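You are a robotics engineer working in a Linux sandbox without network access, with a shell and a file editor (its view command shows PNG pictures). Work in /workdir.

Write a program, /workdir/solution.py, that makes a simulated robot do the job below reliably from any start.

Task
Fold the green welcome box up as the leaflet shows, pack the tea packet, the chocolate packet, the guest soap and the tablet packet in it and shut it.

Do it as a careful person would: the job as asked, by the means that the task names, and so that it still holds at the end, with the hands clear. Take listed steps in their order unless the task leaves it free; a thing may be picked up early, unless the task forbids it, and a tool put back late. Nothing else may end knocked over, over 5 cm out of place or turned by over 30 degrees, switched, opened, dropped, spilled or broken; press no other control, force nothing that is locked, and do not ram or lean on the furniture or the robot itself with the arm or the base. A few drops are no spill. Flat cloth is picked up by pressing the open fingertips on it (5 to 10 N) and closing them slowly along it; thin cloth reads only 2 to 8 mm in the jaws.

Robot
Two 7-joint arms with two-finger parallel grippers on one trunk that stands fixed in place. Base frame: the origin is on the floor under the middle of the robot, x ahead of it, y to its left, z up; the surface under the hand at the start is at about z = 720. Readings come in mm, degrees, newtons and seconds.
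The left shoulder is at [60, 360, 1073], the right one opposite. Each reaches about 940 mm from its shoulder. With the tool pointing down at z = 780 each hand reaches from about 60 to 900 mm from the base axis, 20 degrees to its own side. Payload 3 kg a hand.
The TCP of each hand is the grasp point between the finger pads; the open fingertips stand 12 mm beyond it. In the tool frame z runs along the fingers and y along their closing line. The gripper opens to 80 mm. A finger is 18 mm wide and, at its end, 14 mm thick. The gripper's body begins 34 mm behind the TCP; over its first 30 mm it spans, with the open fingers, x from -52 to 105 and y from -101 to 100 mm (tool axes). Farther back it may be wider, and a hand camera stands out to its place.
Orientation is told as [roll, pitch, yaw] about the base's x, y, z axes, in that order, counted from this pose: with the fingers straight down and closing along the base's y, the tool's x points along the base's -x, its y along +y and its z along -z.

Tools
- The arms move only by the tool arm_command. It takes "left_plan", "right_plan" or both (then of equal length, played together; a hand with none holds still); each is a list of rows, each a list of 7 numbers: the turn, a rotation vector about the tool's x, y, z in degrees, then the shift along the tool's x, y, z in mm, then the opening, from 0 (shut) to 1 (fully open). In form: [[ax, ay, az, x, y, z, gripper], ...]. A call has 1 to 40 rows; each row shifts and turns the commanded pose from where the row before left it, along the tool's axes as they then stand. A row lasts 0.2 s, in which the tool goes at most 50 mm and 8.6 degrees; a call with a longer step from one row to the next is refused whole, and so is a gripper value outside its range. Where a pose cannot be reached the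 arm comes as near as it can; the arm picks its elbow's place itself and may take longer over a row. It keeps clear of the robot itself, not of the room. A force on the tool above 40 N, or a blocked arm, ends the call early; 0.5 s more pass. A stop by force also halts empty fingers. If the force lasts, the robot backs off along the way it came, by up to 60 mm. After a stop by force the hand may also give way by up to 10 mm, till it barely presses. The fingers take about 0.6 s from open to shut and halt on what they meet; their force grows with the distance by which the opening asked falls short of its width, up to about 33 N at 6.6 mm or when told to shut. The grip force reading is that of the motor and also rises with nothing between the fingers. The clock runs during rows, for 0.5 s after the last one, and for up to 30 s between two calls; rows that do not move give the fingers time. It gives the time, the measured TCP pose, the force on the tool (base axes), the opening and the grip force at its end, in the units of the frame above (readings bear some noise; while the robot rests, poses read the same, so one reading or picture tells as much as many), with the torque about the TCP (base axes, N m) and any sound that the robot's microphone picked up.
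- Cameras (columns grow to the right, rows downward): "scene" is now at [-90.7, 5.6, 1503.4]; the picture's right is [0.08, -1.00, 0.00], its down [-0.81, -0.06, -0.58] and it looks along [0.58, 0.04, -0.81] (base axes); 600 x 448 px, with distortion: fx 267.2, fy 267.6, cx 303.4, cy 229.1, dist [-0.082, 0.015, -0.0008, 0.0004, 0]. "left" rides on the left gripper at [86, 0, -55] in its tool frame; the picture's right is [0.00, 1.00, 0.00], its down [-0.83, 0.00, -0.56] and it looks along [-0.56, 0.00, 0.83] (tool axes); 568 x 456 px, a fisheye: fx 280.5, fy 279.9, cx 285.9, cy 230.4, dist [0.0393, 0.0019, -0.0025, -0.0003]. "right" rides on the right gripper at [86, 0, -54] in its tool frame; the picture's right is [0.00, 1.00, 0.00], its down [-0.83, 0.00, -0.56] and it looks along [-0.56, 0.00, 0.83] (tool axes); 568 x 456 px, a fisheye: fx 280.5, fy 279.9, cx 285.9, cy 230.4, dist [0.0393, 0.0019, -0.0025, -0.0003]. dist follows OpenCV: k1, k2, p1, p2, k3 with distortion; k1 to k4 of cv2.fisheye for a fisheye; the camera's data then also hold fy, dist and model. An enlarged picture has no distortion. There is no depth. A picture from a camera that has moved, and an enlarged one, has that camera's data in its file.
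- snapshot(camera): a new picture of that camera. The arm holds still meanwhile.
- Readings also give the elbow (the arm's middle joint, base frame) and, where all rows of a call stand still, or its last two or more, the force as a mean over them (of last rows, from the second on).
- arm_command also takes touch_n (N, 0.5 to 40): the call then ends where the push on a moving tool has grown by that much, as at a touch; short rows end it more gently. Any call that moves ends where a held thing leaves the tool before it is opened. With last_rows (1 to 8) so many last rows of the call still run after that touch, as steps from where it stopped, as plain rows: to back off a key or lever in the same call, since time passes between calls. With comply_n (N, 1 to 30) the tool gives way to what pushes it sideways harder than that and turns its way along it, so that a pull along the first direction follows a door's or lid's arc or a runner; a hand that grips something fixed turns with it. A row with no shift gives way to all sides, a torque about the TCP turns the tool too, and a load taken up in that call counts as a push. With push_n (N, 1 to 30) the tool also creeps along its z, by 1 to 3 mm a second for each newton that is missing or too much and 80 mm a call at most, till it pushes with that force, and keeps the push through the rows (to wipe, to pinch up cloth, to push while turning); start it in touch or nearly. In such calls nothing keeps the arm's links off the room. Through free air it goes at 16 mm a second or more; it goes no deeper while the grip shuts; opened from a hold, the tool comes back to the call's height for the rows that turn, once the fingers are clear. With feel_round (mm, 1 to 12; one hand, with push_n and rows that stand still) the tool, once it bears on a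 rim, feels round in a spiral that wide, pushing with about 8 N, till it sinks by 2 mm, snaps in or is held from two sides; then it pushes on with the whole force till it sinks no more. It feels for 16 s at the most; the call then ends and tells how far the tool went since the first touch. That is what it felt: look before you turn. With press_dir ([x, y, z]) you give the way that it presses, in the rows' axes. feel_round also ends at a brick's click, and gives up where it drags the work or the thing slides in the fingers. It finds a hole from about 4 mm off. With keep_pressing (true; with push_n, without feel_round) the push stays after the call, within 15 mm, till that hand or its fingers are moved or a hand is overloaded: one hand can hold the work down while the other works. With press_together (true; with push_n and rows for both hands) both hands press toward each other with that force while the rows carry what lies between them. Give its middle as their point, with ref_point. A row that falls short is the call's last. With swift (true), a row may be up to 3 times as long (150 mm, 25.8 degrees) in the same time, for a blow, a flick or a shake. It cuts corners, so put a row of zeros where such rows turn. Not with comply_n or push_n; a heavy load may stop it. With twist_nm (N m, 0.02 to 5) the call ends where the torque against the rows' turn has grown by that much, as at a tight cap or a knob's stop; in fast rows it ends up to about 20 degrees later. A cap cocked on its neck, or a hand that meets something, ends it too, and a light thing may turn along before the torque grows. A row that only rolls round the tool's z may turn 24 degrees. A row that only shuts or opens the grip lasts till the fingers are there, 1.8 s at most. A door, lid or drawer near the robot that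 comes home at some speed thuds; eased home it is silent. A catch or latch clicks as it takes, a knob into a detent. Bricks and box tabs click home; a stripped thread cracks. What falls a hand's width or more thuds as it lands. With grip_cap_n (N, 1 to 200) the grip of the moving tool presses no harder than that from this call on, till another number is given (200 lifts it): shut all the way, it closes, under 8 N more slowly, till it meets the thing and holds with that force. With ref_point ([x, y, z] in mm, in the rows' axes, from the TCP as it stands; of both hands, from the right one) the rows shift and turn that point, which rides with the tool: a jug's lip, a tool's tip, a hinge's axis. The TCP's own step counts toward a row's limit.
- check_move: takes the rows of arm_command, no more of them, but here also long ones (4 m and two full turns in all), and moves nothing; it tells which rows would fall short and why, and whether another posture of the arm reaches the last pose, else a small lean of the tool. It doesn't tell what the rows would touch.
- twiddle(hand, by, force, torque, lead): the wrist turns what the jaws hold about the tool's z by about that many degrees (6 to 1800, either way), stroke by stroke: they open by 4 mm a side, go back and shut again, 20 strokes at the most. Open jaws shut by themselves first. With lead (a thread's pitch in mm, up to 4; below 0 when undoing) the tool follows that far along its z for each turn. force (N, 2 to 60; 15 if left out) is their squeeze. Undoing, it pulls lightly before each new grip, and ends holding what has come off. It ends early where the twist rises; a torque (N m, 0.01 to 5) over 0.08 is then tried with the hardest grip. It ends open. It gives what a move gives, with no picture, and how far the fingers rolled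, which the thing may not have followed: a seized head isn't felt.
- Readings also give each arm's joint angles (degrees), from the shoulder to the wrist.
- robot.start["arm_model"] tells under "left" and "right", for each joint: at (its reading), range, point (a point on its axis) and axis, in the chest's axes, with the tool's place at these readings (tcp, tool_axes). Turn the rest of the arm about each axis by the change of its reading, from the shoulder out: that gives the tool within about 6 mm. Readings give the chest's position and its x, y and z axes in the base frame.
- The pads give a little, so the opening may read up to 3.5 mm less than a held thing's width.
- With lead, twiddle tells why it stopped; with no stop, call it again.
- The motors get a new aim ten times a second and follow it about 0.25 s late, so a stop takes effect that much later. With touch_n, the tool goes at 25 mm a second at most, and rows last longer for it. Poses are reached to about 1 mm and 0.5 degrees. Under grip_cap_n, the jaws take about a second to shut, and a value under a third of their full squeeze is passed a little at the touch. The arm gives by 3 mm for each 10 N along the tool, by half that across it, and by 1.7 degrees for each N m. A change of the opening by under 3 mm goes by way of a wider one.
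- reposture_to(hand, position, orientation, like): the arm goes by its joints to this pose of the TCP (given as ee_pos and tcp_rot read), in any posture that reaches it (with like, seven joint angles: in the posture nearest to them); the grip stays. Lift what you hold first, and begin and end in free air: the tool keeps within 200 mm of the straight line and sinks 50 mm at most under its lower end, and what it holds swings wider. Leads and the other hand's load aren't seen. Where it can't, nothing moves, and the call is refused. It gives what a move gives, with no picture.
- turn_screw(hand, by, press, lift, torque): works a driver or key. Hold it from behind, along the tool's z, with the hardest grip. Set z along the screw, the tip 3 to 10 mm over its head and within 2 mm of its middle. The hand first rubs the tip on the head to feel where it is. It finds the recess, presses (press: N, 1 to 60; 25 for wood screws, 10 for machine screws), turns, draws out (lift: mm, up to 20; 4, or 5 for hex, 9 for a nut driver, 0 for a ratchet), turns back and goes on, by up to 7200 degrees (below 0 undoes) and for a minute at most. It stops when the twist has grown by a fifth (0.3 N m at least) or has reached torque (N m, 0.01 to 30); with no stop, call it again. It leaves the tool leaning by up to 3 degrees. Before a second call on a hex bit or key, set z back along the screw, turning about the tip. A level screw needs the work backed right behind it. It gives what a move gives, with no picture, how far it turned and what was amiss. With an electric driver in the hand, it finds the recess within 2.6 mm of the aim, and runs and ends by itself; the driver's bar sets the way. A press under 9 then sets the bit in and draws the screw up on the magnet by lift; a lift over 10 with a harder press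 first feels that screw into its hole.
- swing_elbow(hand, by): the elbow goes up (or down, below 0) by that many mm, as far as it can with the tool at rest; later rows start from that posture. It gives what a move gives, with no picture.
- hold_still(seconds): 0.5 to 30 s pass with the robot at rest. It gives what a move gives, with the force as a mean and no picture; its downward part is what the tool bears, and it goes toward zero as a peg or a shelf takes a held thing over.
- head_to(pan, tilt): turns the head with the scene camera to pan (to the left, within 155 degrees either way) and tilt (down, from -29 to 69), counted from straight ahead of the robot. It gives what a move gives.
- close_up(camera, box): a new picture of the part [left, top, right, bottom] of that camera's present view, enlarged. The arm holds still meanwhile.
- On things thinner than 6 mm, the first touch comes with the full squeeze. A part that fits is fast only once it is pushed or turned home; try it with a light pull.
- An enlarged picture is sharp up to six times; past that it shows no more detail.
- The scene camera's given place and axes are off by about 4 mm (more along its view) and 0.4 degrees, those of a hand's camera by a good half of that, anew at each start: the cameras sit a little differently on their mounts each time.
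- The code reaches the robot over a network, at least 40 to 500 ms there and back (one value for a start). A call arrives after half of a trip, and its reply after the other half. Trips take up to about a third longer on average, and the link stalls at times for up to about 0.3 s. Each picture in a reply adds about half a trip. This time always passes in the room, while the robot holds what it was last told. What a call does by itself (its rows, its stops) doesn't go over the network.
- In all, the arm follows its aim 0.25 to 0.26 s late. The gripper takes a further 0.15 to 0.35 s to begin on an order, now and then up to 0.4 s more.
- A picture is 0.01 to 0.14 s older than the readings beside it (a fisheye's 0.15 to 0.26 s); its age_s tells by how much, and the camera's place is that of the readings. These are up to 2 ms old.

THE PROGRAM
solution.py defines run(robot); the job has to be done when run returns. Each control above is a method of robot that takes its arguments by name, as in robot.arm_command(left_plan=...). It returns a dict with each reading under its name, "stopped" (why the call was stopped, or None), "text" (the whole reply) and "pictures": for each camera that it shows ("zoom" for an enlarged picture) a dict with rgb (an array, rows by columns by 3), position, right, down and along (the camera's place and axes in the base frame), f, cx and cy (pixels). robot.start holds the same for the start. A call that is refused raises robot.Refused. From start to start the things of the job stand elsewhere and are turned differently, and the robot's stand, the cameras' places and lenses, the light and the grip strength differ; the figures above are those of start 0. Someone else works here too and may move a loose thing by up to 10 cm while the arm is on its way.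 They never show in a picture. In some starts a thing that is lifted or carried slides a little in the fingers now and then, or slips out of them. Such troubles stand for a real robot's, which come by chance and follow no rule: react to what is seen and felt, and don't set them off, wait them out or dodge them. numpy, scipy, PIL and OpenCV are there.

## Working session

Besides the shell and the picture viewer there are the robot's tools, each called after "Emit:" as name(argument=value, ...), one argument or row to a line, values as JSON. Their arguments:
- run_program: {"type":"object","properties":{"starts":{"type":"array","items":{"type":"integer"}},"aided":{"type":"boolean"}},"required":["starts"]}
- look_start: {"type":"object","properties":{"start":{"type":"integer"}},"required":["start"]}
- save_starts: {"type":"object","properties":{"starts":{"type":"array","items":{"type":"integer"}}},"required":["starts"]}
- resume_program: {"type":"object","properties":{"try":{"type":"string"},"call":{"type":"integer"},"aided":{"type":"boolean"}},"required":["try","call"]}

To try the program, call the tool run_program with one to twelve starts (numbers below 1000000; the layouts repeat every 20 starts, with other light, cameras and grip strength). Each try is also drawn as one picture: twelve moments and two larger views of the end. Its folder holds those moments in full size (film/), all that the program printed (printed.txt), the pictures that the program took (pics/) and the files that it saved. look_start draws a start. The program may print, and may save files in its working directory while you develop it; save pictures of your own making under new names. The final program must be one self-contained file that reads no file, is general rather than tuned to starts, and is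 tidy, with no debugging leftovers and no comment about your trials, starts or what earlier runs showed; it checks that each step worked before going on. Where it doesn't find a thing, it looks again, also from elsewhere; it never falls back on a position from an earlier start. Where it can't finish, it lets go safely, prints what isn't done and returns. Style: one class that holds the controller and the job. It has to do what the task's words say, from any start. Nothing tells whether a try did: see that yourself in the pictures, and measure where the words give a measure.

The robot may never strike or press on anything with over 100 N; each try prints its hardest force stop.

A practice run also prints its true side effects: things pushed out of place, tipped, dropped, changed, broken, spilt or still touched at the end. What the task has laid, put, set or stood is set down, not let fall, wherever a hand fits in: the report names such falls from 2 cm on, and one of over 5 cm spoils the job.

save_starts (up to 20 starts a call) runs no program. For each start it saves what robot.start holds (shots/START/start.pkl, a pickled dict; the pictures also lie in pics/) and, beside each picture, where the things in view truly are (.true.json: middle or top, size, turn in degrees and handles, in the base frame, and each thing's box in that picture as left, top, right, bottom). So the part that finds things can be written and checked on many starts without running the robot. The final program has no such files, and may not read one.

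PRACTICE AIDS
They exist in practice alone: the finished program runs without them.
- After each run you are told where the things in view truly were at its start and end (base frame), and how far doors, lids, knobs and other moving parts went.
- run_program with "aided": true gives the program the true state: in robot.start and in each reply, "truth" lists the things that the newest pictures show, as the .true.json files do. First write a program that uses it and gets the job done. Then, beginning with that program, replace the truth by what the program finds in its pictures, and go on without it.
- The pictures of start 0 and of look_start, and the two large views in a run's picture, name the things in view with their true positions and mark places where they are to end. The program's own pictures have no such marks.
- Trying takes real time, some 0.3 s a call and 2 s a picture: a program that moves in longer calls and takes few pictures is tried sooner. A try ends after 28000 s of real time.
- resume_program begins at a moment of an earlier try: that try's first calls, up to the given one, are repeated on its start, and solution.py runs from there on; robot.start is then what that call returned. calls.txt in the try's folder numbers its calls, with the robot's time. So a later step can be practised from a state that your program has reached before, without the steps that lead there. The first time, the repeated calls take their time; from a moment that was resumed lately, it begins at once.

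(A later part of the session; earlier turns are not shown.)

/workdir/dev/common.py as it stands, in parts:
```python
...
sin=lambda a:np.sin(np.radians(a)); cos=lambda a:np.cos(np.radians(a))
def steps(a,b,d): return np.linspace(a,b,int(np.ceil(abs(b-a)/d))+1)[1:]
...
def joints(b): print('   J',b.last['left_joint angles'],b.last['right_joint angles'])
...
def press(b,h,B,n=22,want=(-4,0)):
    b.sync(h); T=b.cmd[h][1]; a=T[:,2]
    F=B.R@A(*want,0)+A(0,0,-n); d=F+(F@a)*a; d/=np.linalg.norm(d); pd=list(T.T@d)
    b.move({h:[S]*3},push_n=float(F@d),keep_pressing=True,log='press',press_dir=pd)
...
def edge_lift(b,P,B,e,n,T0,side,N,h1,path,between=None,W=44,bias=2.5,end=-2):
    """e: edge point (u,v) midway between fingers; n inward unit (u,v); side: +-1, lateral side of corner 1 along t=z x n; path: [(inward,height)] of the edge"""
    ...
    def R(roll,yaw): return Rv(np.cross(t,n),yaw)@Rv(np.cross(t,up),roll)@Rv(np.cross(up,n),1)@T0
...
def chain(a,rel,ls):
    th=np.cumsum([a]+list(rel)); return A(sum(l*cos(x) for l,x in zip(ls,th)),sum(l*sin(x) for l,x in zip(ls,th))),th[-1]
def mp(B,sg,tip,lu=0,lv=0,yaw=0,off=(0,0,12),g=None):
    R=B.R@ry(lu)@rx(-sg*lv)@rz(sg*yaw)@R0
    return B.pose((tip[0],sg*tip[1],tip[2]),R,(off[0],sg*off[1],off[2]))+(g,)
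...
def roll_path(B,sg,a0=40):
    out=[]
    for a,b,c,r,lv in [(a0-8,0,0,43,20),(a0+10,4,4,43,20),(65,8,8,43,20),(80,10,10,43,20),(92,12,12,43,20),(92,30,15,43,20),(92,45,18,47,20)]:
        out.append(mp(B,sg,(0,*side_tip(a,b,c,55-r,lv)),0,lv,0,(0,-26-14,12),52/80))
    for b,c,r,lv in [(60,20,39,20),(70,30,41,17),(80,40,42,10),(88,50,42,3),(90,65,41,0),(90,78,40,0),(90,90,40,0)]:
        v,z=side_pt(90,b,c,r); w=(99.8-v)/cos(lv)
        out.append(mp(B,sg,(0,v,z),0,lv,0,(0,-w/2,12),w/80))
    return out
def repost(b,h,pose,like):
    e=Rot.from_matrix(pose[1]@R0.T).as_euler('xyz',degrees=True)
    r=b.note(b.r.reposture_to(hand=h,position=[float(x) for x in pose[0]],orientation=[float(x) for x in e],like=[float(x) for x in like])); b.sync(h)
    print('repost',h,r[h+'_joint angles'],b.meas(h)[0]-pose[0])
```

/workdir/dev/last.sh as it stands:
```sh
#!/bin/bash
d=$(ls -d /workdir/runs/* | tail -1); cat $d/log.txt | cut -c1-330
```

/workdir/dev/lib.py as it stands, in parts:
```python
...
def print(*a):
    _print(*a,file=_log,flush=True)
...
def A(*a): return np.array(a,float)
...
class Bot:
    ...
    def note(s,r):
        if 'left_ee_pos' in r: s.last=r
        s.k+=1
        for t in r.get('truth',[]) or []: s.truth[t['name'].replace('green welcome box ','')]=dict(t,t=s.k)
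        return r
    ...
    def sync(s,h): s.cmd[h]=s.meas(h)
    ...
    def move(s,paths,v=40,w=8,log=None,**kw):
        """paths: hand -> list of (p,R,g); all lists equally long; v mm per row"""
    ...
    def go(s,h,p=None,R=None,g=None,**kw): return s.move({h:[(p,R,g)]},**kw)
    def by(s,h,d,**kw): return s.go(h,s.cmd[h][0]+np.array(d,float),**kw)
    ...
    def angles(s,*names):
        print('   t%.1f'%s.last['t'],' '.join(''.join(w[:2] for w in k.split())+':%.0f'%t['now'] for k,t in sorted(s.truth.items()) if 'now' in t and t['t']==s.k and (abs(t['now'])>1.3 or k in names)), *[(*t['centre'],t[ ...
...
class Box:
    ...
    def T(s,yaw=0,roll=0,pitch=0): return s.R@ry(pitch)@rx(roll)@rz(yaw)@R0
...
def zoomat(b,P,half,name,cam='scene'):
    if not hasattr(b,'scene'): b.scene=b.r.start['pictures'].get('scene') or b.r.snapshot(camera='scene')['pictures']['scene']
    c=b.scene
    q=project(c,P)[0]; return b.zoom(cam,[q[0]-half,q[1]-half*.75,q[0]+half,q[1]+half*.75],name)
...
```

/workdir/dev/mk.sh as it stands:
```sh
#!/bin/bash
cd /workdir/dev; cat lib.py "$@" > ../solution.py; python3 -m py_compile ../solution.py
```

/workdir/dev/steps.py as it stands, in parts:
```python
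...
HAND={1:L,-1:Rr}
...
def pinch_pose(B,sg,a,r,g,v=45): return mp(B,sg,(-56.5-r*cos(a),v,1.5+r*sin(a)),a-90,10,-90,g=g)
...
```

```bash
cd /workdir/dev; ./last.sh
```

```text
t172.8  r [ 373.1 -162.9  737.6] err[0. 0. 0.] 0.0d F[-0.4 -0.7  1.1] g79.8 stopped in row 2 (right hand): F passed its limit at 40 N (the reading
t176.7 H r [306.6 -23.3 833.1] err[ 0.3 -0.1  0.2] 0.3d F[-0.6  0.6  0.1] g48.2 
t180.2 pinch r [313.3 -23.9 757.5] err[ 0.3 -0.6  0.3] 0.3d F[-0.3  0.7  0. ] g2.6 
   t180.2 bawa:75 frwa:85 (373.0, 22.0, 722.0, -90.0, 0)
t182.6 shift r [404.8 -46.1 757.3] err[-0.6  1.   0.1] 0.4d F[0.3 0.2 0.6] g2.6 
t183.6 shift r [405.9 -47.5 757.3] err[ 0.5 -0.4  0.1] 0.1d F[-1.9  1.   6.4] g2.6 
   t183.6 bawa:72 frwa:85 (466.0, -1.0, 722.0, -90.0, 0)
   t186.7 bawa:72 frwa:80 tufl:1 (466.0, -1.0, 721.0, -90.0, 0)
repost right [-43.4, 27.7, 54.4, 151.3, -13.3, 9.4, -69.9] [ 0.6 -0.4 -0.4]
t190.5  r [ 463.4 -184.   737.5] err[0. 0. 0.] 0.0d F[ 0.  -0.2  1.4] g79.8 stopped in row 4 (right hand): F changed by as much as was asked; the 
t191.7 press r [ 463.5 -183.9  737. ] err[0. 0. 0.] 0.0d F[-5.  -2.9 21.9] g79.8 
t193.2 trim r [ 463.5 -183.9  737. ] err[0. 0. 0.] 0.0d F[-5.8 -2.3 23.6] g79.8 
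t194.7 trim r [ 463.5 -184.   737. ] err[0. 0. 0.] 0.0d F[-3.5  0.5 23.3] g79.8 
repost left [44.7, 19.2, -32.7, 139.9, 76.8, 45.4, -127.9] [-0.3 -0.2  0.3]
t205.8 be l [480.   33.5 778.4] err[-1.   0.6 -0.4] 0.3d F[-1.1  0.7  0. ] g80.2 
   t209.4 bawa:71 frwa:80 lebaea:131 (466.0, -1.0, 722.0, -90.0, 0)
   J [66.1, 32.0, -23.3, 128.9, 88.7, 19.8, -46.3] [-23.4, 37.3, 33.0, 146.9, -17.8, -0.9, -68.3]
t213.9 out l [384.5 155.  841.7] err[ 0.5  1.6 -0.3] 0.3d F[ 0.2 -0.2 -0.8] g80.2 
   t213.9 lebaea:75 (466.0, -1.0, 722.0, -90.0, 0)
   J [58.5, 3.4, -23.6, 156.2, 123.9, 19.2, -70.3] [-23.4, 37.3, 33.0, 146.9, -17.8, -0.9, -68.3]
t217.9 fe l [438.4  37.8 787.3] err[-0.6 -0.6  0.6] 0.3d F[1.4 0.2 0.2] g80.2 
   t221.6 bawa:71 frwa:72 lebaea:75 lefrea:134 (466.0, -1.0, 722.0, -90.0, 0)
   J [59.1, 25.4, -18.7, 135.2, 93.5, 29.3, -44.8] [-23.4, 37.3, 33.0, 146.8, -17.8, -0.9, -68.3]
t223.8 out l [442.6 113.9 855.7] err[-0.4 -2.6  0.7] 0.2d F[-0.5 -0.7 -1. ] g80.2 
   t223.8 lebaea:75 lefrea:76 (466.0, -1.0, 722.0, -90.0, 0)
repost left [-42.8, 27.3, 54.0, 151.4, -13.4, 9.1, -69.4] [ 0.4 -0.1 -0.4]
t232.7  l [463.1 185.5 737.7] err[0. 0. 0.] 0.0d F[-0.3  0.6  0.1] g80.2 stopped in row 4 (left hand): F changed by as much as was asked; the c
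t233.9 press l [463.6 185.5 737. ] err[0. 0. 0.] 0.0d F[-6.7  2.5 23.9] g79.7 
t235.6 trim l [463.6 185.5 737. ] err[0. 0. 0.] 0.0d F[-3.8  1.7 23.8] g79.7 
t237.0 trim l [463.6 185.5 737. ] err[0. 0. 0.] 0.0d F[-3.8  1.8 23.2] g79.7 
repost right [46.1, 19.5, -34.3, 139.8, 77.0, 46.1, -127.9] [-0.2  0.3  0.4]
t246.8 be r [480.3 -34.1 777.7] err[-0.7 -1.2 -1.1] 0.1d F[ 0.3 -0.4  0.5] g79.8 
   t250.4 bawa:70 frwa:72 lebaea:75 lefrea:76 ribaea:134 (465.0, -1.0, 722.0, -90.0, 0)
   J [-24.4, 37.6, 33.6, 146.9, -18.1, -0.7, -68.8] [65.0, 31.9, -22.2, 128.8, 89.0, 19.1, -46.9]
t254.8 out r [ 384.2 -154.1  841.7] err[ 0.2 -0.7 -0.3] 0.3d F[0.  1.4 0. ] g79.8 
   t254.8 lebaea:75 lefrea:76 ribaea:76 (465.0, -1.0, 722.0, -90.0, 0)
   J [-24.4, 37.6, 33.6, 146.8, -18.1, -0.7, -68.8] [59.2, 3.4, -24.2, 156.2, 124.5, 19.3, -71.0]
t258.9 fe r [436.9 -39.4 786.7] err[-2.1 -1.   0. ] 0.2d F[ 0.4 -0.3 -1. ] g79.8 
   t262.5 bawa:70 frwa:72 lebaea:75 lefrea:76 ribaea:76 rifrea:137 (466.0, -1.0, 722.0, -90.0, 0)
   J [-24.4, 37.6, 33.6, 146.8, -18.1, -0.7, -68.8] [58.7, 25.3, -18.2, 135.5, 93.6, 28.9, -44.6]
t264.7 out r [ 441.7 -115.9  854.6] err[-1.3  0.6 -0.4] 0.2d F[ 1.  -0.2 -0.3] g79.8 
   t264.7 lebaea:75 lefrea:76 ribaea:76 rifrea:78 (466.0, -1.0, 722.0, -90.0, 0)
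   t267.4 lebaea:75 lefrea:76 ribaea:76 rifrea:78 (465.0, -2.0, 721.0, -90.0, 0)
```

```bash
cd /workdir/dev; cat >> steps.py <<'E'
def front_pinch(b,B,sg,a=70):
    h=HAND[sg]; b.go(h,g=.5); repost(b,h,pinch_pose(B,sg,a,95,.5),[-15,22,47,147,-70,12,5])
    b.move({h:[pinch_pose(B,sg,a,24,.5),S]},v=15); b.sync(h);b.move({h:[pinch_pose(B,sg,a,24,.5),S]},v=15); b.go(h,g=0,log='pinch'); b.angles()
def side_lift(b,B,sg,N=5,h1=15,top=92):
    P,H=HAND[sg],HAND[-sg]; nm='left' if sg>0 else 'right'
    repost(b,P,mp(B,sg,(0,245,110),0,0,-90),[-20,30,35,145,-50,20,-30])
    ls=(59.1,6.75,55); ed=lambda a:chain(a,A(.8,.8)*min(a,14),ls)[0]
    aa=np.arange(0,30.1,1.); path=[(120.85-ed(a)[0],ed(a)[1]) for a in aa]
    p2,pose,rho=edge_lift(b,P,B,(-11,sg*219.2),(0,-sg),B.T(-90*sg),sg,N,h1,path,between=lambda:press(b,H,B,14,(0,0)),W=22,bias=8,end=2)
    c2=A(-9,-25,12); q=B.R.T@(p2-B.o)*A(1,sg,1); ov=17-q[2]
    al0=np.degrees(np.arctan2(15.5,q[1]-98.3)); r0=np.hypot(15.5,q[1]-98.3); print(q,al0,r0)
    def pt(al):
        r=r0-np.interp(al,[al0,25],[0,3]); lu=np.interp(al,[25,60],[rho,22])
        return mp(B,sg,(q[0],98.3+r*cos(al),1.5+r*sin(al)-ov),-lu,0,-92,c2)
    a0=al0
    for a in (25,45,70,top):
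        r=b.move({P:[pt(t) for t in steps(a0,a,3)]},v=12,log=f'to{a}'); b.angles(); a0=a
        if r['stopped'] or b.truth[nm+' outer wall']['now']<4: return
    b.note(b.r.hold_still(seconds=3)); b.angles()
    b.move({P:[pt(t) for t in steps(top,45,8)]},v=25,log='back'); b.angles(); b.by(P,[10,30*sg,30]); b.angles(); joints(b)
E
cat > e32.py <<'E'
def run(robot):
    b=Bot(robot); B=Box(465.3,-1.5,0)
    front_pinch(b,B,-1); side_lift(b,B,1)
E
./mk.sh common.py steps.py e32.py; tail -1 ../runs/048_start0/calls.txt
```

```text
123 267.4 s arm_command
```

Emit:
resume_program(
  try="048_start0",
  call=123,
  aided=true,
)

```text
start 0: the program ran to its end; ended at 304 s after 21 calls; force stops 1, the hardest at 40 N; side effects: wb box front is still touched; picture: runs/049_start0/film.png
truly, at the start (base frame, mm): green welcome box middle [365.0, 25.0, 721.0], turned -89.0 degrees; tea packet middle [620.0, 201.0, 731.0], turned 140.0 degrees; green welcome box inside top [369.0, 25.0, 723.0], turned -89.0 degrees; chocolate packet middle [545.0, 311.0, 728.0], turned -176.0 degrees; guest soap middle [633.0, -224.0, 729.0], turned -53.0 degrees; tablet packet middle [533.0, -238.0, 729.0], turned 161.0 degrees; green welcome box right lid wing middle [539.0, -80.0, 721.0], turned to 0.0 degrees (shut 90.0, open 0.0); green welcome box right back ear middle [453.0, -93.0, 721.0], turned to 0.0 degrees (shut 90.0, open 0.0); welcome box leaflet middle [800.0, -64.0, 853.0], turned -91.0 degrees; green welcome box right inner wall middle [370.0, -169.0, 721.0], turned to 0.0 degrees (shut 90.0, open 0.0); green welcome box left back ear middle [447.0, 147.0, 721.0], turned to 0.0 degrees (shut 90.0, open 0.0); green welcome box right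 wall top middle [369.0, -136.0, 721.0], turned to 0.0 degrees (shut 90.0, open 0.0); green welcome box left lid wing middle [533.0, 138.0, 721.0], turned to 0.0 degrees (shut 90.0, open 0.0); green welcome box left inner wall middle [360.0, 218.0, 721.0], turned to 0.0 degrees (shut 90.0, open 0.0); green welcome box left wall top middle [361.0, 185.0, 721.0], turned to 0.0 degrees (shut 90.0, open 0.0); green welcome box right outer wall middle [368.0, -103.0, 721.0], turned to -0.0 degrees (shut 90.0, open 0.0)
truly, at the end (base frame, mm): green welcome box middle [465.0, -2.0, 722.0], turned -90.0 degrees; tea packet middle [620.0, 201.0, 731.0], turned 140.0 degrees; green welcome box inside top [469.0, -2.0, 723.0], turned -90.0 degrees; chocolate packet middle [545.0, 311.0, 728.0], turned -176.0 degrees; guest soap middle [633.0, -224.0, 729.0], turned -53.0 degrees; tablet packet middle [549.0, -246.0, 729.0], turned 156.0 degrees; green welcome box front wall middle [398.0, -2.0, 749.0], turned to 69.1 degrees (shut 90.0, open 0.0); green welcome box right front ear middle [422.0, -102.0, 756.0], turned to 77.1 degrees (shut 90.0, open 0.0); green welcome box left inner wall middle [465.0, 160.0, 792.0], turned to 1.4 degrees (shut 90.0, open 0.0); green welcome box left wall top middle [465.0, 141.0, 766.0], turned to 7.9 degrees (shut 90.0, open 0.0); green welcome box right outer wall middle [465.0, -130.0, 722.0], turned to 0.1 degrees (shut 90.0, open 0.0); green welcome box right back ear middle [509.0, -102.0, 756.0], turned to 76.5 degrees (shut 90.0, open 0.0); green welcome box right wall top middle [466.0, -163.0, 722.0], turned to -0.4 degrees (shut 90.0, open 0.0); green welcome box back wall middle [532.0, -2.0, 749.0], turned to 69.7 degrees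 (shut 90.0, open 0.0); green welcome box left outer wall middle [465.0, 118.0, 742.0], turned to 44.7 degrees (shut 90.0, open 0.0); green welcome box left front ear middle [421.0, 99.0, 756.0], turned to 76.5 degrees (shut 90.0, open 0.0)
truly, parts that move: green welcome box right lid wing turns from 90 (shut) to 0 (open) degrees: 0 at the start, 0 to 0.1 on the way, 0.1 at the end; green welcome box right back ear turns from 90 (shut) to 0 (open) degrees: 0 at the start, -1.2 to 134.8 on the way, 76.5 at the end; green welcome box right inner wall turns from 90 (shut) to 0 (open) degrees: 0 at the start, 0 to 0.8 on the way, 0.4 at the end; green welcome box left back ear turns from 90 (shut) to 0 (open) degrees: 0 at the start, -1.2 to 131.4 on the way, 74.5 at the end; green welcome box right wall top turns from 90 (shut) to 0 (open) degrees: 0 at the start, -0.7 to 0 on the way, -0.4 at the end; green welcome box left lid wing turns from 90 (shut) to 0 (open) degrees: 0 at the start, 0 to 0 on the way, 0 at the end; green welcome box left inner wall turns from 90 (shut) to 0 (open) degrees: 0 at the start, 0 to 14.7 on the way, 1.4 at the end; green welcome box left wall top turns from 90 (shut) to 0 (open) degrees: 0 at the start, -0.6 to 21.2 on the way, 7.9 at the end
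```

```bash
cd /workdir/dev; ./last.sh
```

```text
repost right [4.3, 17.5, 30.5, 145.1, -104.0, 10.7, 42.3] [0.6 0.1 0.1]
t276.9 pinch r [396.3 -47.5 754.4] err[-0.2  1.1 -0.8] 0.4d F[ 0.2 -0.5  0.1] g2.7 
   t276.9 frwa:70 lebaea:74 lefrea:76 ribaea:76 rifrea:77 (464.0, -2.0, 722.0, -90.0, 0)
repost left [-43.7, 12.7, 54.8, 151.1, -26.1, 23.8, -55.5] [-0.5  0.2 -0.1]
t282.4  l [456.2 232.9 733.3] err[0. 0. 0.] 0.0d F[-0.3  0.7 -0.3] g22.1 stopped in row 4 (left hand): F changed by as much as was asked; the c
t283.6 press r [396.1 -47.4 754.3] err[0. 0. 0.] 0.0d F[-3.4 -1.9 14.1] g2.7 
t286.5 push l [457.1 230.7 733.3] err[0. 0. 0.] 0.0d F[ 0.7  4.1 -0.6] g22.1 
   t286.5 bawa:70 frwa:69 lebaea:74 lefrea:76 ribaea:76 rifrea:77 (465.0, -2.0, 722.0, -90.0, 0)
corner1 [ 15.1 220.2   0.6]
t288.0 lift1 l [455.1 229.9 740.4] err[0. 0. 0.] 0.0d F[2.3 3.8 0.2] g22.0 
   t288.0 bawa:70 frwa:69 lebaea:74 lefrea:76 leinwa:3 leouwa:4 lewato:3 ribaea:76 rifrea:77 (465.0, -2.0, 722.0, -90.0, 0)
t289.2 hand l [454.4 229.4 740.4] err[0. 0. 0.] 0.0d F[ 1.4  4.2 -0.1] g21.8 
   t289.2 bawa:70 frwa:69 lebaea:74 lefrea:76 leinwa:3 leouwa:4 lewato:4 ribaea:76 rifrea:77 (465.0, -2.0, 722.0, -90.0, 0)
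corner2 [-32.2 223.1   2.1] [-2.8 -2.6 12.7]
[-32.2 223.1   2.1] 7.081998361001172 125.72016159938866
t291.1 to25 l [454.2 215.2 776.8] err[-0.1 -0.9 -0. ] 0.4d F[1.  3.6 1.7] g21.9 
   t291.1 bawa:70 frwa:69 lebaea:74 lefrea:76 leinwa:15 leouwa:9 lewato:17 ribaea:76 rifrea:77 (465.0, -2.0, 722.0, -90.0, 0)
t293.1 to45 l [452.7 189.6 813.2] err[-0.4 -2.1  0.2] 0.5d F[0.9 1.7 0.3] g21.9 
   t293.1 frwa:70 lebaea:74 lefrea:76 leinwa:13 leouwa:29 lewato:21 ribaea:76 rifrea:77 (465.0, -2.0, 722.0, -90.0, 0)
t295.6 to70 l [451.  146.  842.4] err[-1.1 -0.9 -0.1] 0.2d F[0.7 1.5 0.3] g21.8 
   t295.6 frwa:70 lebaea:74 lefrea:76 leinwa:10 leouwa:56 lewato:19 ribaea:76 rifrea:77 (465.0, -2.0, 722.0, -90.0, 0)
t297.8 to92 l [451.6  99.  849.6] err[-0.5 -1.6 -0.2] 0.2d F[1.1 0.8 0.5] g21.9 
   t297.8 frwa:69 lebaea:87 lefrea:87 leinwa:7 leouwa:84 lewato:15 ribaea:76 rifrea:77 (465.0, -2.0, 722.0, -90.0, 0)
   t301.4 frwa:69 lebaea:87 lefrea:87 leinwa:6 leouwa:85 lewato:14 ribaea:76 rifrea:77 (465.0, -2.0, 722.0, -90.0, 0)
t303.2 back l [452.2 190.9 812.6] err[-0.9 -0.8 -0.4] 0.4d F[-0.3  0.2 -0.2] g21.8 
   t303.2 frwa:69 lebaea:74 lefrea:76 leinwa:1 leouwa:45 lewato:8 ribaea:76 rifrea:77 (465.0, -2.0, 722.0, -90.0, 0)
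   t304.3 bawa:70 frwa:69 lefrea:76 leinwa:1 leouwa:45 lewato:8 ribaea:76 rifrea:77 (465.0, -2.0, 722.0, -90.0, 0)
   J [-7.3, 9.5, 15.9, 151.2, -83.0, 4.9, -1.8] [4.0, 32.8, 29.6, 136.5, -119.8, 18.1, 52.4]
```

```bash
cd /workdir/dev; cat >> steps.py <<'E'
def swing_front(b,B,sg,a,n=14):
    h=HAND[sg]; b.move({h:[S]*3},push_n=3,press_dir=list(b.cmd[h][1].T@A(0,0,-1)))
    b.move({h:[pinch_pose(B,sg,a,24,0),S]},v=3,w=4,log='swing'); b.sync(h); b.move({h:[pinch_pose(B,sg,a,24,0),S]},v=3,w=4); press(b,h,B,n,(0,0)); b.angles()
E
cat > e33.py <<'E'
def run(robot):
    b=Bot(robot); B=Box(465,-1.7,0); sg=1; P=L
    swing_front(b,B,-1,90)
    W=roll_path(B,sg,45)
    b.go(P,g=W[0][2]); repost(b,P,(W[0][0]+A(0,15,30),W[0][1]),[39,22,-20,144,76,27,-52])
    b.move({P:W[:1]},v=15); b.sync(P)
    for i,j in ((1,5),(5,7),(7,8),(8,9),(9,10),(10,11),(11,12),(12,14)):
        r=b.move({P:[w for w in W[i:j]]+[S]*2},v=8,log=f'W{j}'); b.angles()
        if r['stopped']: break
    b.go(P,g=0,log='shut'); b.angles(); zoomat(b,B.P(0,60,30),50,'shut')
    b.go(P,g=.5); b.angles(); b.by(P,[0,0,70]); b.angles(); zoomat(b,B.P(0,60,30),50,'open')
E
./mk.sh common.py steps.py e33.py; tail -1 ../runs/049_start0/calls.txt
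```

```text
144 304.3 s arm_command
```

Emit:
resume_program(
  try="049_start0",
  call=144,
  aided=true,
)

```text
start 0: the program ran to its end; ended at 338 s after 21 calls; force stops 0; side effects: wb box front is still touched; picture: runs/050_start0/film.png
truly, at the start (base frame, mm): green welcome box middle [365.0, 25.0, 721.0], turned -89.0 degrees; tea packet middle [620.0, 201.0, 731.0], turned 140.0 degrees; green welcome box inside top [369.0, 25.0, 723.0], turned -89.0 degrees; chocolate packet middle [545.0, 311.0, 728.0], turned -176.0 degrees; guest soap middle [633.0, -224.0, 729.0], turned -53.0 degrees; tablet packet middle [533.0, -238.0, 729.0], turned 161.0 degrees; green welcome box right lid wing middle [539.0, -80.0, 721.0], turned to 0.0 degrees (shut 90.0, open 0.0); green welcome box right back ear middle [453.0, -93.0, 721.0], turned to 0.0 degrees (shut 90.0, open 0.0); welcome box leaflet middle [800.0, -64.0, 853.0], turned -91.0 degrees; green welcome box right inner wall middle [370.0, -169.0, 721.0], turned to 0.0 degrees (shut 90.0, open 0.0); green welcome box left back ear middle [447.0, 147.0, 721.0], turned to 0.0 degrees (shut 90.0, open 0.0); green welcome box right wall top middle [369.0, -136.0, 721.0], turned to 0.0 degrees (shut 90.0, open 0.0); green welcome box left lid wing middle [533.0, 138.0, 721.0], turned to 0.0 degrees (shut 90.0, open 0.0); green welcome box left inner wall middle [360.0, 218.0, 721.0], turned to 0.0 degrees (shut 90.0, open 0.0); green welcome box left wall top middle [361.0, 185.0, 721.0], turned to 0.0 degrees (shut 90.0, open 0.0); green welcome box right outer wall middle [368.0, -103.0, 721.0], turned to -0.0 degrees (shut 90.0, open 0.0)
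truly, at the end (base frame, mm): green welcome box middle [465.0, 1.0, 721.0], turned -90.0 degrees; tea packet middle [620.0, 201.0, 731.0], turned 140.0 degrees; green welcome box inside top [469.0, 1.0, 723.0], turned -90.0 degrees; chocolate packet middle [545.0, 311.0, 728.0], turned -176.0 degrees; guest soap middle [633.0, -224.0, 729.0], turned -53.0 degrees; green welcome box left inner wall middle [465.0, 113.0, 790.0], turned to 64.4 degrees (shut 90.0, open 0.0); green welcome box front wall middle [408.0, 1.0, 751.0], turned to 89.8 degrees (shut 90.0, open 0.0); green welcome box right front ear middle [433.0, -100.0, 750.0], turned to 77.1 degrees (shut 90.0, open 0.0); green welcome box left wall top middle [465.0, 137.0, 771.0], turned to 31.0 degrees (shut 90.0, open 0.0); green welcome box left front ear middle [434.0, 97.0, 750.0], turned to 86.5 degrees (shut 90.0, open 0.0); green welcome box left back ear middle [507.0, 102.0, 756.0], turned to 74.5 degrees (shut 90.0, open 0.0); green welcome box left outer wall middle [465.0, 118.0, 745.0], turned to 50.9 degrees (shut 90.0, open 0.0); green welcome box right outer wall middle [465.0, -127.0, 722.0], turned to 0.2 degrees (shut 90.0, open 0.0); green welcome box right back ear middle [507.0, -100.0, 756.0], turned to 76.5 degrees (shut 90.0, open 0.0); green welcome box lid middle [556.0, 0.0, 830.0], turned to 0.4 degrees (shut 90.0, open 0.0); green welcome box back wall middle [531.0, 0.0, 750.0], turned to 72.2 degrees (shut 90.0, open 0.0)
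truly, parts that move: green welcome box right lid wing turns from 90 (shut) to 0 (open) degrees: 0 at the start, 0 to 0.1 on the way, 0.1 at the end; green welcome box right back ear turns from 90 (shut) to 0 (open) degrees: 0 at the start, 0 to 76.5 on the way, 76.5 at the end; green welcome box right inner wall turns from 90 (shut) to 0 (open) degrees: 0 at the start, 0 to 0.4 on the way, 0.4 at the end; green welcome box left back ear turns from 90 (shut) to 0 (open) degrees: 0 at the start, 0 to 99.4 on the way, 74.5 at the end; green welcome box right wall top turns from 90 (shut) to 0 (open) degrees: 0 at the start, -0.4 to 0 on the way, -0.4 at the end; green welcome box left lid wing turns from 90 (shut) to 0 (open) degrees: 0 at the start, 0 to 0 on the way, 0 at the end; green welcome box left inner wall turns from 90 (shut) to 0 (open) degrees: 0 at the start, 0 to 112.2 on the way, 64.4 at the end; green welcome box left wall top turns from 90 (shut) to 0 (open) degrees: 0 at the start, -0.2 to 63.2 on the way, 31 at the end
```

```bash
cd /workdir/dev; ./last.sh
```

```text
t307.5 swing r [409.3 -49.5 756.1] err[ 0.8 -0.7 -1.2] 0.3d F[-0.2  0.1 -0.4] g3.0 
t310.0 press r [407.9 -48.1 756. ] err[0. 0. 0.] 0.0d F[-0.3 -3.2 15.2] g2.7 
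   t310.0 bawa:70 frwa:90 lefrea:86 leouwa:41 lewato:8 ribaea:76 rifrea:77 (465.0, -3.0, 721.0, -90.0, 0)
repost left [40.7, 14.6, -24.2, 147.8, 65.1, 27.5, -43.4] [-0.3 -0.  -0.2]
t321.4 W5 l [465.  116.7 824.1] err[ 0.  -0.4  0.1] 0.2d F[-0.4  1.9 -0.9] g51.6 
   t321.4 frwa:90 lebaea:92 lefrea:90 leinwa:9 leouwa:90 lewato:18 ribaea:76 rifrea:77 (465.0, -2.0, 721.0, -90.0, 0)
t323.7 W7 l [464.3  89.5 804. ] err[-0.7  0.2  0. ] 0.1d F[1.5 1.6 0.5] g51.7 
   t323.7 frwa:90 lebaea:98 lefrea:90 leinwa:13 leouwa:90 lewato:52 ribaea:76 rifrea:77 (465.0, -2.0, 722.0, -90.0, 0)
t325.1 W8 l [464.7  79.3 796.1] err[-0.3 -0.2  0.9] 0.1d F[0.5 0.6 2.7] g49.2 
   t325.1 frwa:90 lebaea:99 lefrea:90 leinwa:15 leouwa:90 lewato:63 ribaea:76 rifrea:77 (465.0, -2.0, 721.0, -90.0, 0)
t327.1 W9 l [464.8  76.  782.1] err[-0.2 -1.4  0.8] 0.3d F[0.5 0.5 3.3] g52.0 
   t327.1 bawa:70 frwa:90 lebaea:99 lefrea:90 leinwa:46 leouwa:90 lewato:54 rifrea:77 (465.0, -2.0, 721.0, -90.0, 0)
t328.5 W10 l [464.7  76.8 770.6] err[-0.3 -0.7  0.7] 0.2d F[ 0.2 -0.1  3.3] g46.8 
   t328.5 bawa:70 frwa:90 lebaea:94 lefrea:90 leinwa:80 leouwa:90 lewato:42 ribaea:76 rifrea:77 (465.0, -2.0, 721.0, -90.0, 0)
t329.9 W11 l [464.8  78.9 766.2] err[-0.2 -1.1  4.6] 0.4d F[-2.8  0.  13. ] g39.0 
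   t329.9 bawa:70 frwa:90 lebaea:91 lefrea:90 leinwa:101 leouwa:90 lewato:33 ribaea:76 rifrea:77 (465.0, -2.0, 721.0, -90.0, 0)
t331.9 W12 l [465.1  80.6 764.6] err[ 0.1 -4.   8.5] 1.0d F[-0.8 -5.6 20.4] g35.1 
   t331.9 bawa:71 frwa:90 lebaea:89 lefrea:90 leinwa:110 leouwa:89 lewato:29 ribaea:76 rifrea:77 (465.0, -2.0, 721.0, -90.0, 0)
t333.4 W14 l [465.4  83.7 764.1] err[ 0.4 -9.5 11.5] 1.3d F[ -1.7 -15.5  24. ] g33.4 
   t333.4 bawa:71 frwa:90 lebaea:89 lefrea:90 leinwa:112 leouwa:90 lewato:29 ribaea:76 rifrea:77 (465.0, 0.0, 721.0, -90.0, 0)
t334.8 shut l [465.3  84.1 763.7] err[ 0.3 -9.1 11.1] 1.5d F[ -2.5 -14.4  25.5] g32.2 
   t334.8 bawa:72 frwa:90 lebaea:89 lefrea:90 leinwa:112 leouwa:90 lewato:30 ribaea:76 rifrea:77 (465.0, 0.0, 721.0, -90.0, 0)
   t337.2 bawa:72 frwa:90 lebaea:89 lefrea:89 leinwa:105 leouwa:89 lewato:32 ribaea:76 rifrea:77 (465.0, 1.0, 721.0, -90.0, 0)
   t338.2 frwa:90 lebaea:75 lefrea:86 leinwa:64 leouwa:51 lewato:31 ribaea:76 rifrea:77 (465.0, 1.0, 721.0, -90.0, 0)
```

```bash
cd /workdir/dev; grep -n " 310\.[0-9] s" ../runs/050_start0/calls.txt; cat > e34.py <<'E'
def run(robot):
    b=Bot(robot); B=Box(465,-2.3,0); sg=1; P=L
    b.go(P,g=0); repost(b,P,mp(B,1,(60,200,260)),[20,15,10,130,0,40,20])
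    b.move({P:[mp(B,1,(160,50,260)),mp(B,1,(160,50,190))]}); b.move({P:[mp(B,1,(58,50,195)),S,S,S]},v=15); b.angles()
    b.move({P:[mp(B,1,(100,50,195))]},v=4);b.move({P:[mp(B,1,(140,50,195))]},v=4); b.angles(); b.move({P:[mp(B,1,(150,50,260)),mp(B,1,(0,200,260))]}); b.angles()
    W=roll_path(B,sg,45)
    b.go(P,g=W[0][2]); repost(b,P,(W[0][0]+A(0,15,30),W[0][1]),[39,22,-20,144,76,27,-52])
    b.move({P:W[:1]},v=15); b.sync(P)
    for i,j in ((1,5),(5,7),(7,8),(8,9),(9,10),(10,11),(11,12),(12,14)):
        r=b.move({P:[w for w in W[i:j]]+[S]*2},v=8,log=f'W{j}'); b.angles()
        if r['stopped']: break
    b.go(P,g=0,log='shut'); b.angles()
    b.go(P,g=.5); b.angles(); b.by(P,[0,0,70]); b.angles(); zoomat(b,B.P(0,60,30),50,'open')
E
./mk.sh common.py steps.py e34.py
```

```text
148:148 310.0 s arm_command
```

Emit:
resume_program(
  try="050_start0",
  call=148,
  aided=true,
)

```text
start 0: the program ran to its end; ended at 351 s after 21 calls; force stops 0; side effects: wb box front is still touched; picture: runs/051_start0/film.png
truly, at the start (base frame, mm): green welcome box middle [365.0, 25.0, 721.0], turned -89.0 degrees; tea packet middle [620.0, 201.0, 731.0], turned 140.0 degrees; green welcome box inside top [369.0, 25.0, 723.0], turned -89.0 degrees; chocolate packet middle [545.0, 311.0, 728.0], turned -176.0 degrees; guest soap middle [633.0, -224.0, 729.0], turned -53.0 degrees; tablet packet middle [533.0, -238.0, 729.0], turned 161.0 degrees; green welcome box right lid wing middle [539.0, -80.0, 721.0], turned to 0.0 degrees (shut 90.0, open 0.0); green welcome box right back ear middle [453.0, -93.0, 721.0], turned to 0.0 degrees (shut 90.0, open 0.0); welcome box leaflet middle [800.0, -64.0, 853.0], turned -91.0 degrees; green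 welcome box right inner wall middle [370.0, -169.0, 721.0], turned to 0.0 degrees (shut 90.0, open 0.0); green welcome box left back ear middle [447.0, 147.0, 721.0], turned to 0.0 degrees (shut 90.0, open 0.0); green welcome box right wall top middle [369.0, -136.0, 721.0], turned to 0.0 degrees (shut 90.0, open 0.0); green welcome box left lid wing middle [533.0, 138.0, 721.0], turned to 0.0 degrees (shut 90.0, open 0.0); green welcome box left inner wall middle [360.0, 218.0, 721.0], turned to 0.0 degrees (shut 90.0, open 0.0); green welcome box left wall top middle [361.0, 185.0, 721.0], turned to 0.0 degrees (shut 90.0, open 0.0); green welcome box right outer wall middle [368.0, -103.0, 721.0], turned to -0.0 degrees (shut 90.0, open 0.0)
truly, at the end (base frame, mm): green welcome box middle [465.0, -3.0, 721.0], turned -90.0 degrees; tea packet middle [620.0, 201.0, 731.0], turned 140.0 degrees; green welcome box inside top [469.0, -3.0, 723.0], turned -90.0 degrees; chocolate packet middle [545.0, 311.0, 728.0], turned -176.0 degrees; green welcome box front wall middle [408.0, -2.0, 751.0], turned to 90.1 degrees (shut 90.0, open 0.0); green welcome box left inner wall middle [466.0, 111.0, 792.0], turned to 58.9 degrees (shut 90.0, open 0.0); green welcome box right front ear middle [432.0, -103.0, 750.0], turned to 77.1 degrees (shut 90.0, open 0.0); green welcome box left wall top middle [466.0, 133.0, 771.0], turned to 31.5 degrees (shut 90.0, open 0.0); green welcome box left lid wing middle [552.0, 105.0, 832.0], turned to 0.0 degrees (shut 90.0, open 0.0); green welcome box left back ear middle [507.0, 98.0, 755.0], turned to 74.7 degrees (shut 90.0, open 0.0); green welcome box left front ear middle [434.0, 94.0, 750.0], turned to 86.7 degrees (shut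 90.0, open 0.0); green welcome box left outer wall middle [466.0, 114.0, 745.0], turned to 51.0 degrees (shut 90.0, open 0.0); green welcome box right outer wall middle [464.0, -131.0, 722.0], turned to 0.2 degrees (shut 90.0, open 0.0); green welcome box right back ear middle [505.0, -104.0, 755.0], turned to 76.5 degrees (shut 90.0, open 0.0); green welcome box lid middle [551.0, -4.0, 832.0], turned to 0.7 degrees (shut 90.0, open 0.0); green welcome box back wall middle [529.0, -3.0, 750.0], turned to 74.6 degrees (shut 90.0, open 0.0)
truly, parts that move: green welcome box right lid wing turns from 90 (shut) to 0 (open) degrees: 0 at the start, 0 to 0.1 on the way, 0.1 at the end; green welcome box right back ear turns from 90 (shut) to 0 (open) degrees: 0 at the start, 0 to 76.5 on the way, 76.5 at the end; green welcome box right inner wall turns from 90 (shut) to 0 (open) degrees: 0 at the start, 0 to 0.3 on the way, 0.3 at the end; green welcome box left back ear turns from 90 (shut) to 0 (open) degrees: 0 at the start, 0 to 99.8 on the way, 74.7 at the end; green welcome box right wall top turns from 90 (shut) to 0 (open) degrees: 0 at the start, -0.4 to 0 on the way, -0.4 at the end; green welcome box left lid wing turns from 90 (shut) to 0 (open) degrees: 0 at the start, 0 to 0 on the way, 0 at the end; green welcome box left inner wall turns from 90 (shut) to 0 (open) degrees: 0 at the start, 0 to 110.7 on the way, 58.9 at the end; green welcome box left wall top turns from 90 (shut) to 0 (open) degrees: 0 at the start, 0 to 62.4 on the way, 31.5 at the end
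```

```bash
cd /workdir/dev; ./last.sh; ls ../runs/050_start0
```

```text
repost left [20.5, -3.5, -1.3, 135.3, -0.3, 48.2, 19.4] [-0.1  0.3  0. ]
   t318.8 bawa:90 frwa:90 lefrea:86 li:3 ribaea:76 rifrea:77 (465.0, -2.0, 722.0, -90.0, 0)
   t324.3 bawa:78 frwa:90 lefrea:86 ribaea:76 rifrea:77 (465.0, -2.0, 721.0, -90.0, 0)
   t326.5 bawa:78 frwa:90 lebaea:74 lefrea:85 leouwa:39 ribaea:76 rifrea:77 (465.0, -2.0, 721.0, -90.0, 0)
repost left [40.8, 14.7, -24.5, 147.7, 65.3, 28.0, -43.7] [0.  0.6 0.1]
t336.2 W5 l [464.9 116.5 823. ] err[-0.1  0.  -1. ] 0.4d F[-0.7  1.3  0.1] g52.2 
   t336.2 bawa:73 frwa:90 lebaea:91 lefrea:90 leinwa:10 leouwa:90 lewato:18 ribaea:76 rifrea:77 (465.0, -2.0, 721.0, -90.0, 0)
t338.4 W7 l [465.2  88.4 804.7] err[ 0.2 -0.3  0.7] 0.4d F[0.7 1.6 0. ] g52.0 
   t338.4 bawa:73 frwa:90 lebaea:96 lefrea:90 leinwa:13 leouwa:90 lewato:52 ribaea:76 rifrea:77 (465.0, -2.0, 721.0, -90.0, 0)
t339.9 W8 l [464.5  78.8 796.7] err[-0.5 -0.1  1.5] 0.5d F[1.7 0.7 3.3] g48.1 
   t339.9 bawa:74 frwa:90 lebaea:100 lefrea:90 leinwa:14 leouwa:90 lewato:62 ribaea:76 rifrea:77 (465.0, -2.0, 721.0, -90.0, 0)
t341.8 W9 l [464.4  76.1 782.5] err[-0.6 -0.7  1.2] 0.2d F[0.1 1.7 2.9] g51.7 
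   t341.8 bawa:74 frwa:90 lebaea:99 lefrea:90 leinwa:38 leouwa:90 lewato:60 ribaea:76 rifrea:77 (465.0, -2.0, 721.0, -90.0, 0)
t343.8 W10 l [464.4  77.  771.5] err[-0.6  0.1  1.6] 0.3d F[-0.3  1.2  1.8] g45.6 
   t343.8 bawa:74 frwa:90 lebaea:95 lefrea:90 leinwa:70 leouwa:90 lewato:50 ribaea:76 rifrea:77 (465.0, -2.0, 721.0, -90.0, 0)
t345.6 W11 l [465.   79.  764.5] err[0. 0. 0.] 0.0d F[ 0.2 -3.6  0. ] g41.7 stopped in row 4 (left hand): the held thing left the tool; the commanded pose is now the 
   t345.6 bawa:74 frwa:90 lebaea:89 lefrea:89 leinwa:95 leouwa:88 lewato:40 ribaea:76 rifrea:77 (465.0, -2.0, 722.0, -90.0, 0)
t347.1 shut l [465.9  83.4 764.3] err[ 0.9  4.4 -0.2] 0.1d F[-0.3  9.9  2.3] g27.8 
   t347.1 bawa:74 frwa:90 lebaea:89 lefrea:90 leinwa:111 leouwa:89 lewato:36 ribaea:76 rifrea:77 (465.0, -3.0, 721.0, -91.0, 0)
   t349.4 bawa:75 frwa:90 lebaea:89 lefrea:89 leinwa:100 leouwa:89 lewato:40 ribaea:76 rifrea:77 (465.0, -3.0, 721.0, -91.0, 0)
   t350.5 bawa:75 frwa:90 lebaea:75 lefrea:87 leinwa:59 leouwa:51 lewato:32 ribaea:76 rifrea:77 (465.0, -3.0, 722.0, -90.0, 0)
01_shut.pkl
01_shut.png
02_open.pkl
02_open.png
calls.txt
film
film.png
log.txt
pics
printed.txt
solution.py
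```

```bash
cd /workdir/dev; cat > e35.py <<'E'
def run(robot):
    b=Bot(robot); B=Box(465,-1.7,0); sg=1; P=L; H=Rr
    b.move({H:[S]*3},push_n=3,press_dir=list(b.cmd[H][1].T@A(0,0,-1)))
    b.move({H:[pinch_pose(B,-1,88,24,0),S]},v=3,w=4,log='swing'); b.sync(H)
    brace=lambda z,pitch,g:mp(B,-1,(-57,80,z),pitch,12,-90,g=g)
    b.go(H,g=.12); b.move({H:[brace(26,0,.12),S]},v=8,log='slide'); b.sync(H); b.move({H:[brace(26,0,.12),S]},v=8); b.angles()
    b.go(P,g=0); repost(b,P,mp(B,1,(60,200,260)),[20,15,10,130,0,40,20])
    b.move({P:[mp(B,1,(160,50,260)),mp(B,1,(160,50,190))]}); b.move({P:[mp(B,1,(54,50,195)),S]},v=15); b.angles()
    b.move({H:[brace(24,3,.08)]},v=3,w=3); b.by(H,[0,0,-16],v=1,touch_n=2,log='land'); b.angles(); print(b.last['right_wrist_torque'])
    press(b,H,B,14,(0,0)); b.angles(); print(b.last['right_wrist_torque'])
    b.move({P:[mp(B,1,(100,50,195))]},v=8); b.angles(); b.move({P:[mp(B,1,(110,50,260)),mp(B,1,(0,200,260))]}); b.angles()
    zoomat(b,B.P(0,-60,30),50,'brace')
    if b.truth['back wall']['now']<83: return
    W=roll_path(B,sg,45)
    b.go(P,g=W[0][2]); repost(b,P,(W[0][0]+A(0,15,30),W[0][1]),[39,22,-20,144,76,27,-52])
    b.move({P:W[:1]},v=15); b.sync(P)
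    for i,j in ((1,5),(5,7),(7,8),(8,9),(9,10),(10,11),(11,12),(12,14)):
        r=b.move({P:[w for w in W[i:j]]+[S]*2},v=8,log=f'W{j}'); b.angles()
        if r['stopped']: break
    b.go(P,g=0,log='shut'); b.angles()
    b.go(P,g=.5); b.angles(); b.by(P,[0,0,70]); b.angles()
E
./mk.sh common.py steps.py e35.py
```

```text
(no output)
```

Emit:
resume_program(
  try="049_start0",
  call=144,
  aided=true,
)

```text
start 0: the program ran to its end; ended at 356 s after 30 calls; force stops 1, the hardest at 42 N; side effects: wb box front is still touched; picture: runs/052_start0/film.png
truly, at the start (base frame, mm): green welcome box middle [365.0, 25.0, 721.0], turned -89.0 degrees; tea packet middle [620.0, 201.0, 731.0], turned 140.0 degrees; green welcome box inside top [369.0, 25.0, 723.0], turned -89.0 degrees; chocolate packet middle [545.0, 311.0, 728.0], turned -176.0 degrees; guest soap middle [633.0, -224.0, 729.0], turned -53.0 degrees; tablet packet middle [533.0, -238.0, 729.0], turned 161.0 degrees; green welcome box right lid wing middle [539.0, -80.0, 721.0], turned to 0.0 degrees (shut 90.0, open 0.0); green welcome box right back ear middle [453.0, -93.0, 721.0], turned to 0.0 degrees (shut 90.0, open 0.0); welcome box leaflet middle [800.0, -64.0, 853.0], turned -91.0 degrees; green welcome box right inner wall middle [370.0, -169.0, 721.0], turned to 0.0 degrees (shut 90.0, open 0.0); green welcome box left back ear middle [447.0, 147.0, 721.0], turned to 0.0 degrees (shut 90.0, open 0.0); green welcome box right wall top middle [369.0, -136.0, 721.0], turned to 0.0 degrees (shut 90.0, open 0.0); green welcome box left lid wing middle [533.0, 138.0, 721.0], turned to 0.0 degrees (shut 90.0, open 0.0); green welcome box left inner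 wall middle [360.0, 218.0, 721.0], turned to 0.0 degrees (shut 90.0, open 0.0); green welcome box left wall top middle [361.0, 185.0, 721.0], turned to 0.0 degrees (shut 90.0, open 0.0); green welcome box right outer wall middle [368.0, -103.0, 721.0], turned to -0.0 degrees (shut 90.0, open 0.0)
truly, at the end (base frame, mm): green welcome box middle [473.0, -8.0, 729.0], turned -96.0 degrees; tea packet middle [620.0, 201.0, 731.0], turned 140.0 degrees; green welcome box inside top [477.0, -8.0, 731.0], turned -96.0 degrees; chocolate packet middle [545.0, 311.0, 728.0], turned -176.0 degrees; green welcome box right front ear middle [430.0, -107.0, 750.0], turned to 76.4 degrees (shut 90.0, open 0.0); green welcome box left inner wall middle [484.0, 99.0, 808.0], turned to 61.0 degrees (shut 90.0, open 0.0); green welcome box left wall top middle [486.0, 123.0, 789.0], turned to 31.1 degrees (shut 90.0, open 0.0); green welcome box left front ear middle [450.0, 89.0, 766.0], turned to 84.9 degrees (shut 90.0, open 0.0); green welcome box front wall middle [416.0, -5.0, 758.0], turned to 87.9 degrees (shut 90.0, open 0.0); green welcome box right outer wall middle [461.0, -135.0, 721.0], turned to 4.5 degrees (shut 90.0, open 0.0); green welcome box left outer wall middle [484.0, 107.0, 761.0], turned to 50.7 degrees (shut 90.0, open 0.0); green welcome box left back ear middle [530.0, 86.0, 773.0], turned to 74.5 degrees (shut 90.0, open 0.0); green welcome box left lid wing middle [561.0, 82.0, 846.0], turned to 22.3 degrees (shut 90.0, open 0.0); green welcome box right wall top middle [458.0, -168.0, 722.0], turned to -0.2 degrees (shut 90.0, open 0.0); green welcome box right back ear middle [510.0, -115.0, 757.0], turned to 76.4 degrees (shut 90.0, open 0.0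); green welcome box right inner wall middle [455.0, -200.0, 722.0], turned to 0.3 degrees (shut 90.0, open 0.0)
truly, parts that move: green welcome box right lid wing turns from 90 (shut) to 0 (open) degrees: 0 at the start, 0 to 0.1 on the way, 0.1 at the end; green welcome box right back ear turns from 90 (shut) to 0 (open) degrees: 0 at the start, 0 to 77.7 on the way, 76.4 at the end; green welcome box right inner wall turns from 90 (shut) to 0 (open) degrees: 0 at the start, 0 to 0.3 on the way, 0.3 at the end; green welcome box left back ear turns from 90 (shut) to 0 (open) degrees: 0 at the start, 0 to 98.1 on the way, 74.5 at the end; green welcome box right wall top turns from 90 (shut) to 0 (open) degrees: 0 at the start, -0.4 to 0 on the way, -0.2 at the end; green welcome box left lid wing turns from 90 (shut) to 0 (open) degrees: 0 at the start, 0 to 47.4 on the way, 22.3 at the end; green welcome box left inner wall turns from 90 (shut) to 0 (open) degrees: 0 at the start, 0 to 108.9 on the way, 61 at the end; green welcome box left wall top turns from 90 (shut) to 0 (open) degrees: 0 at the start, 0 to 60.9 on the way, 31.1 at the end
```

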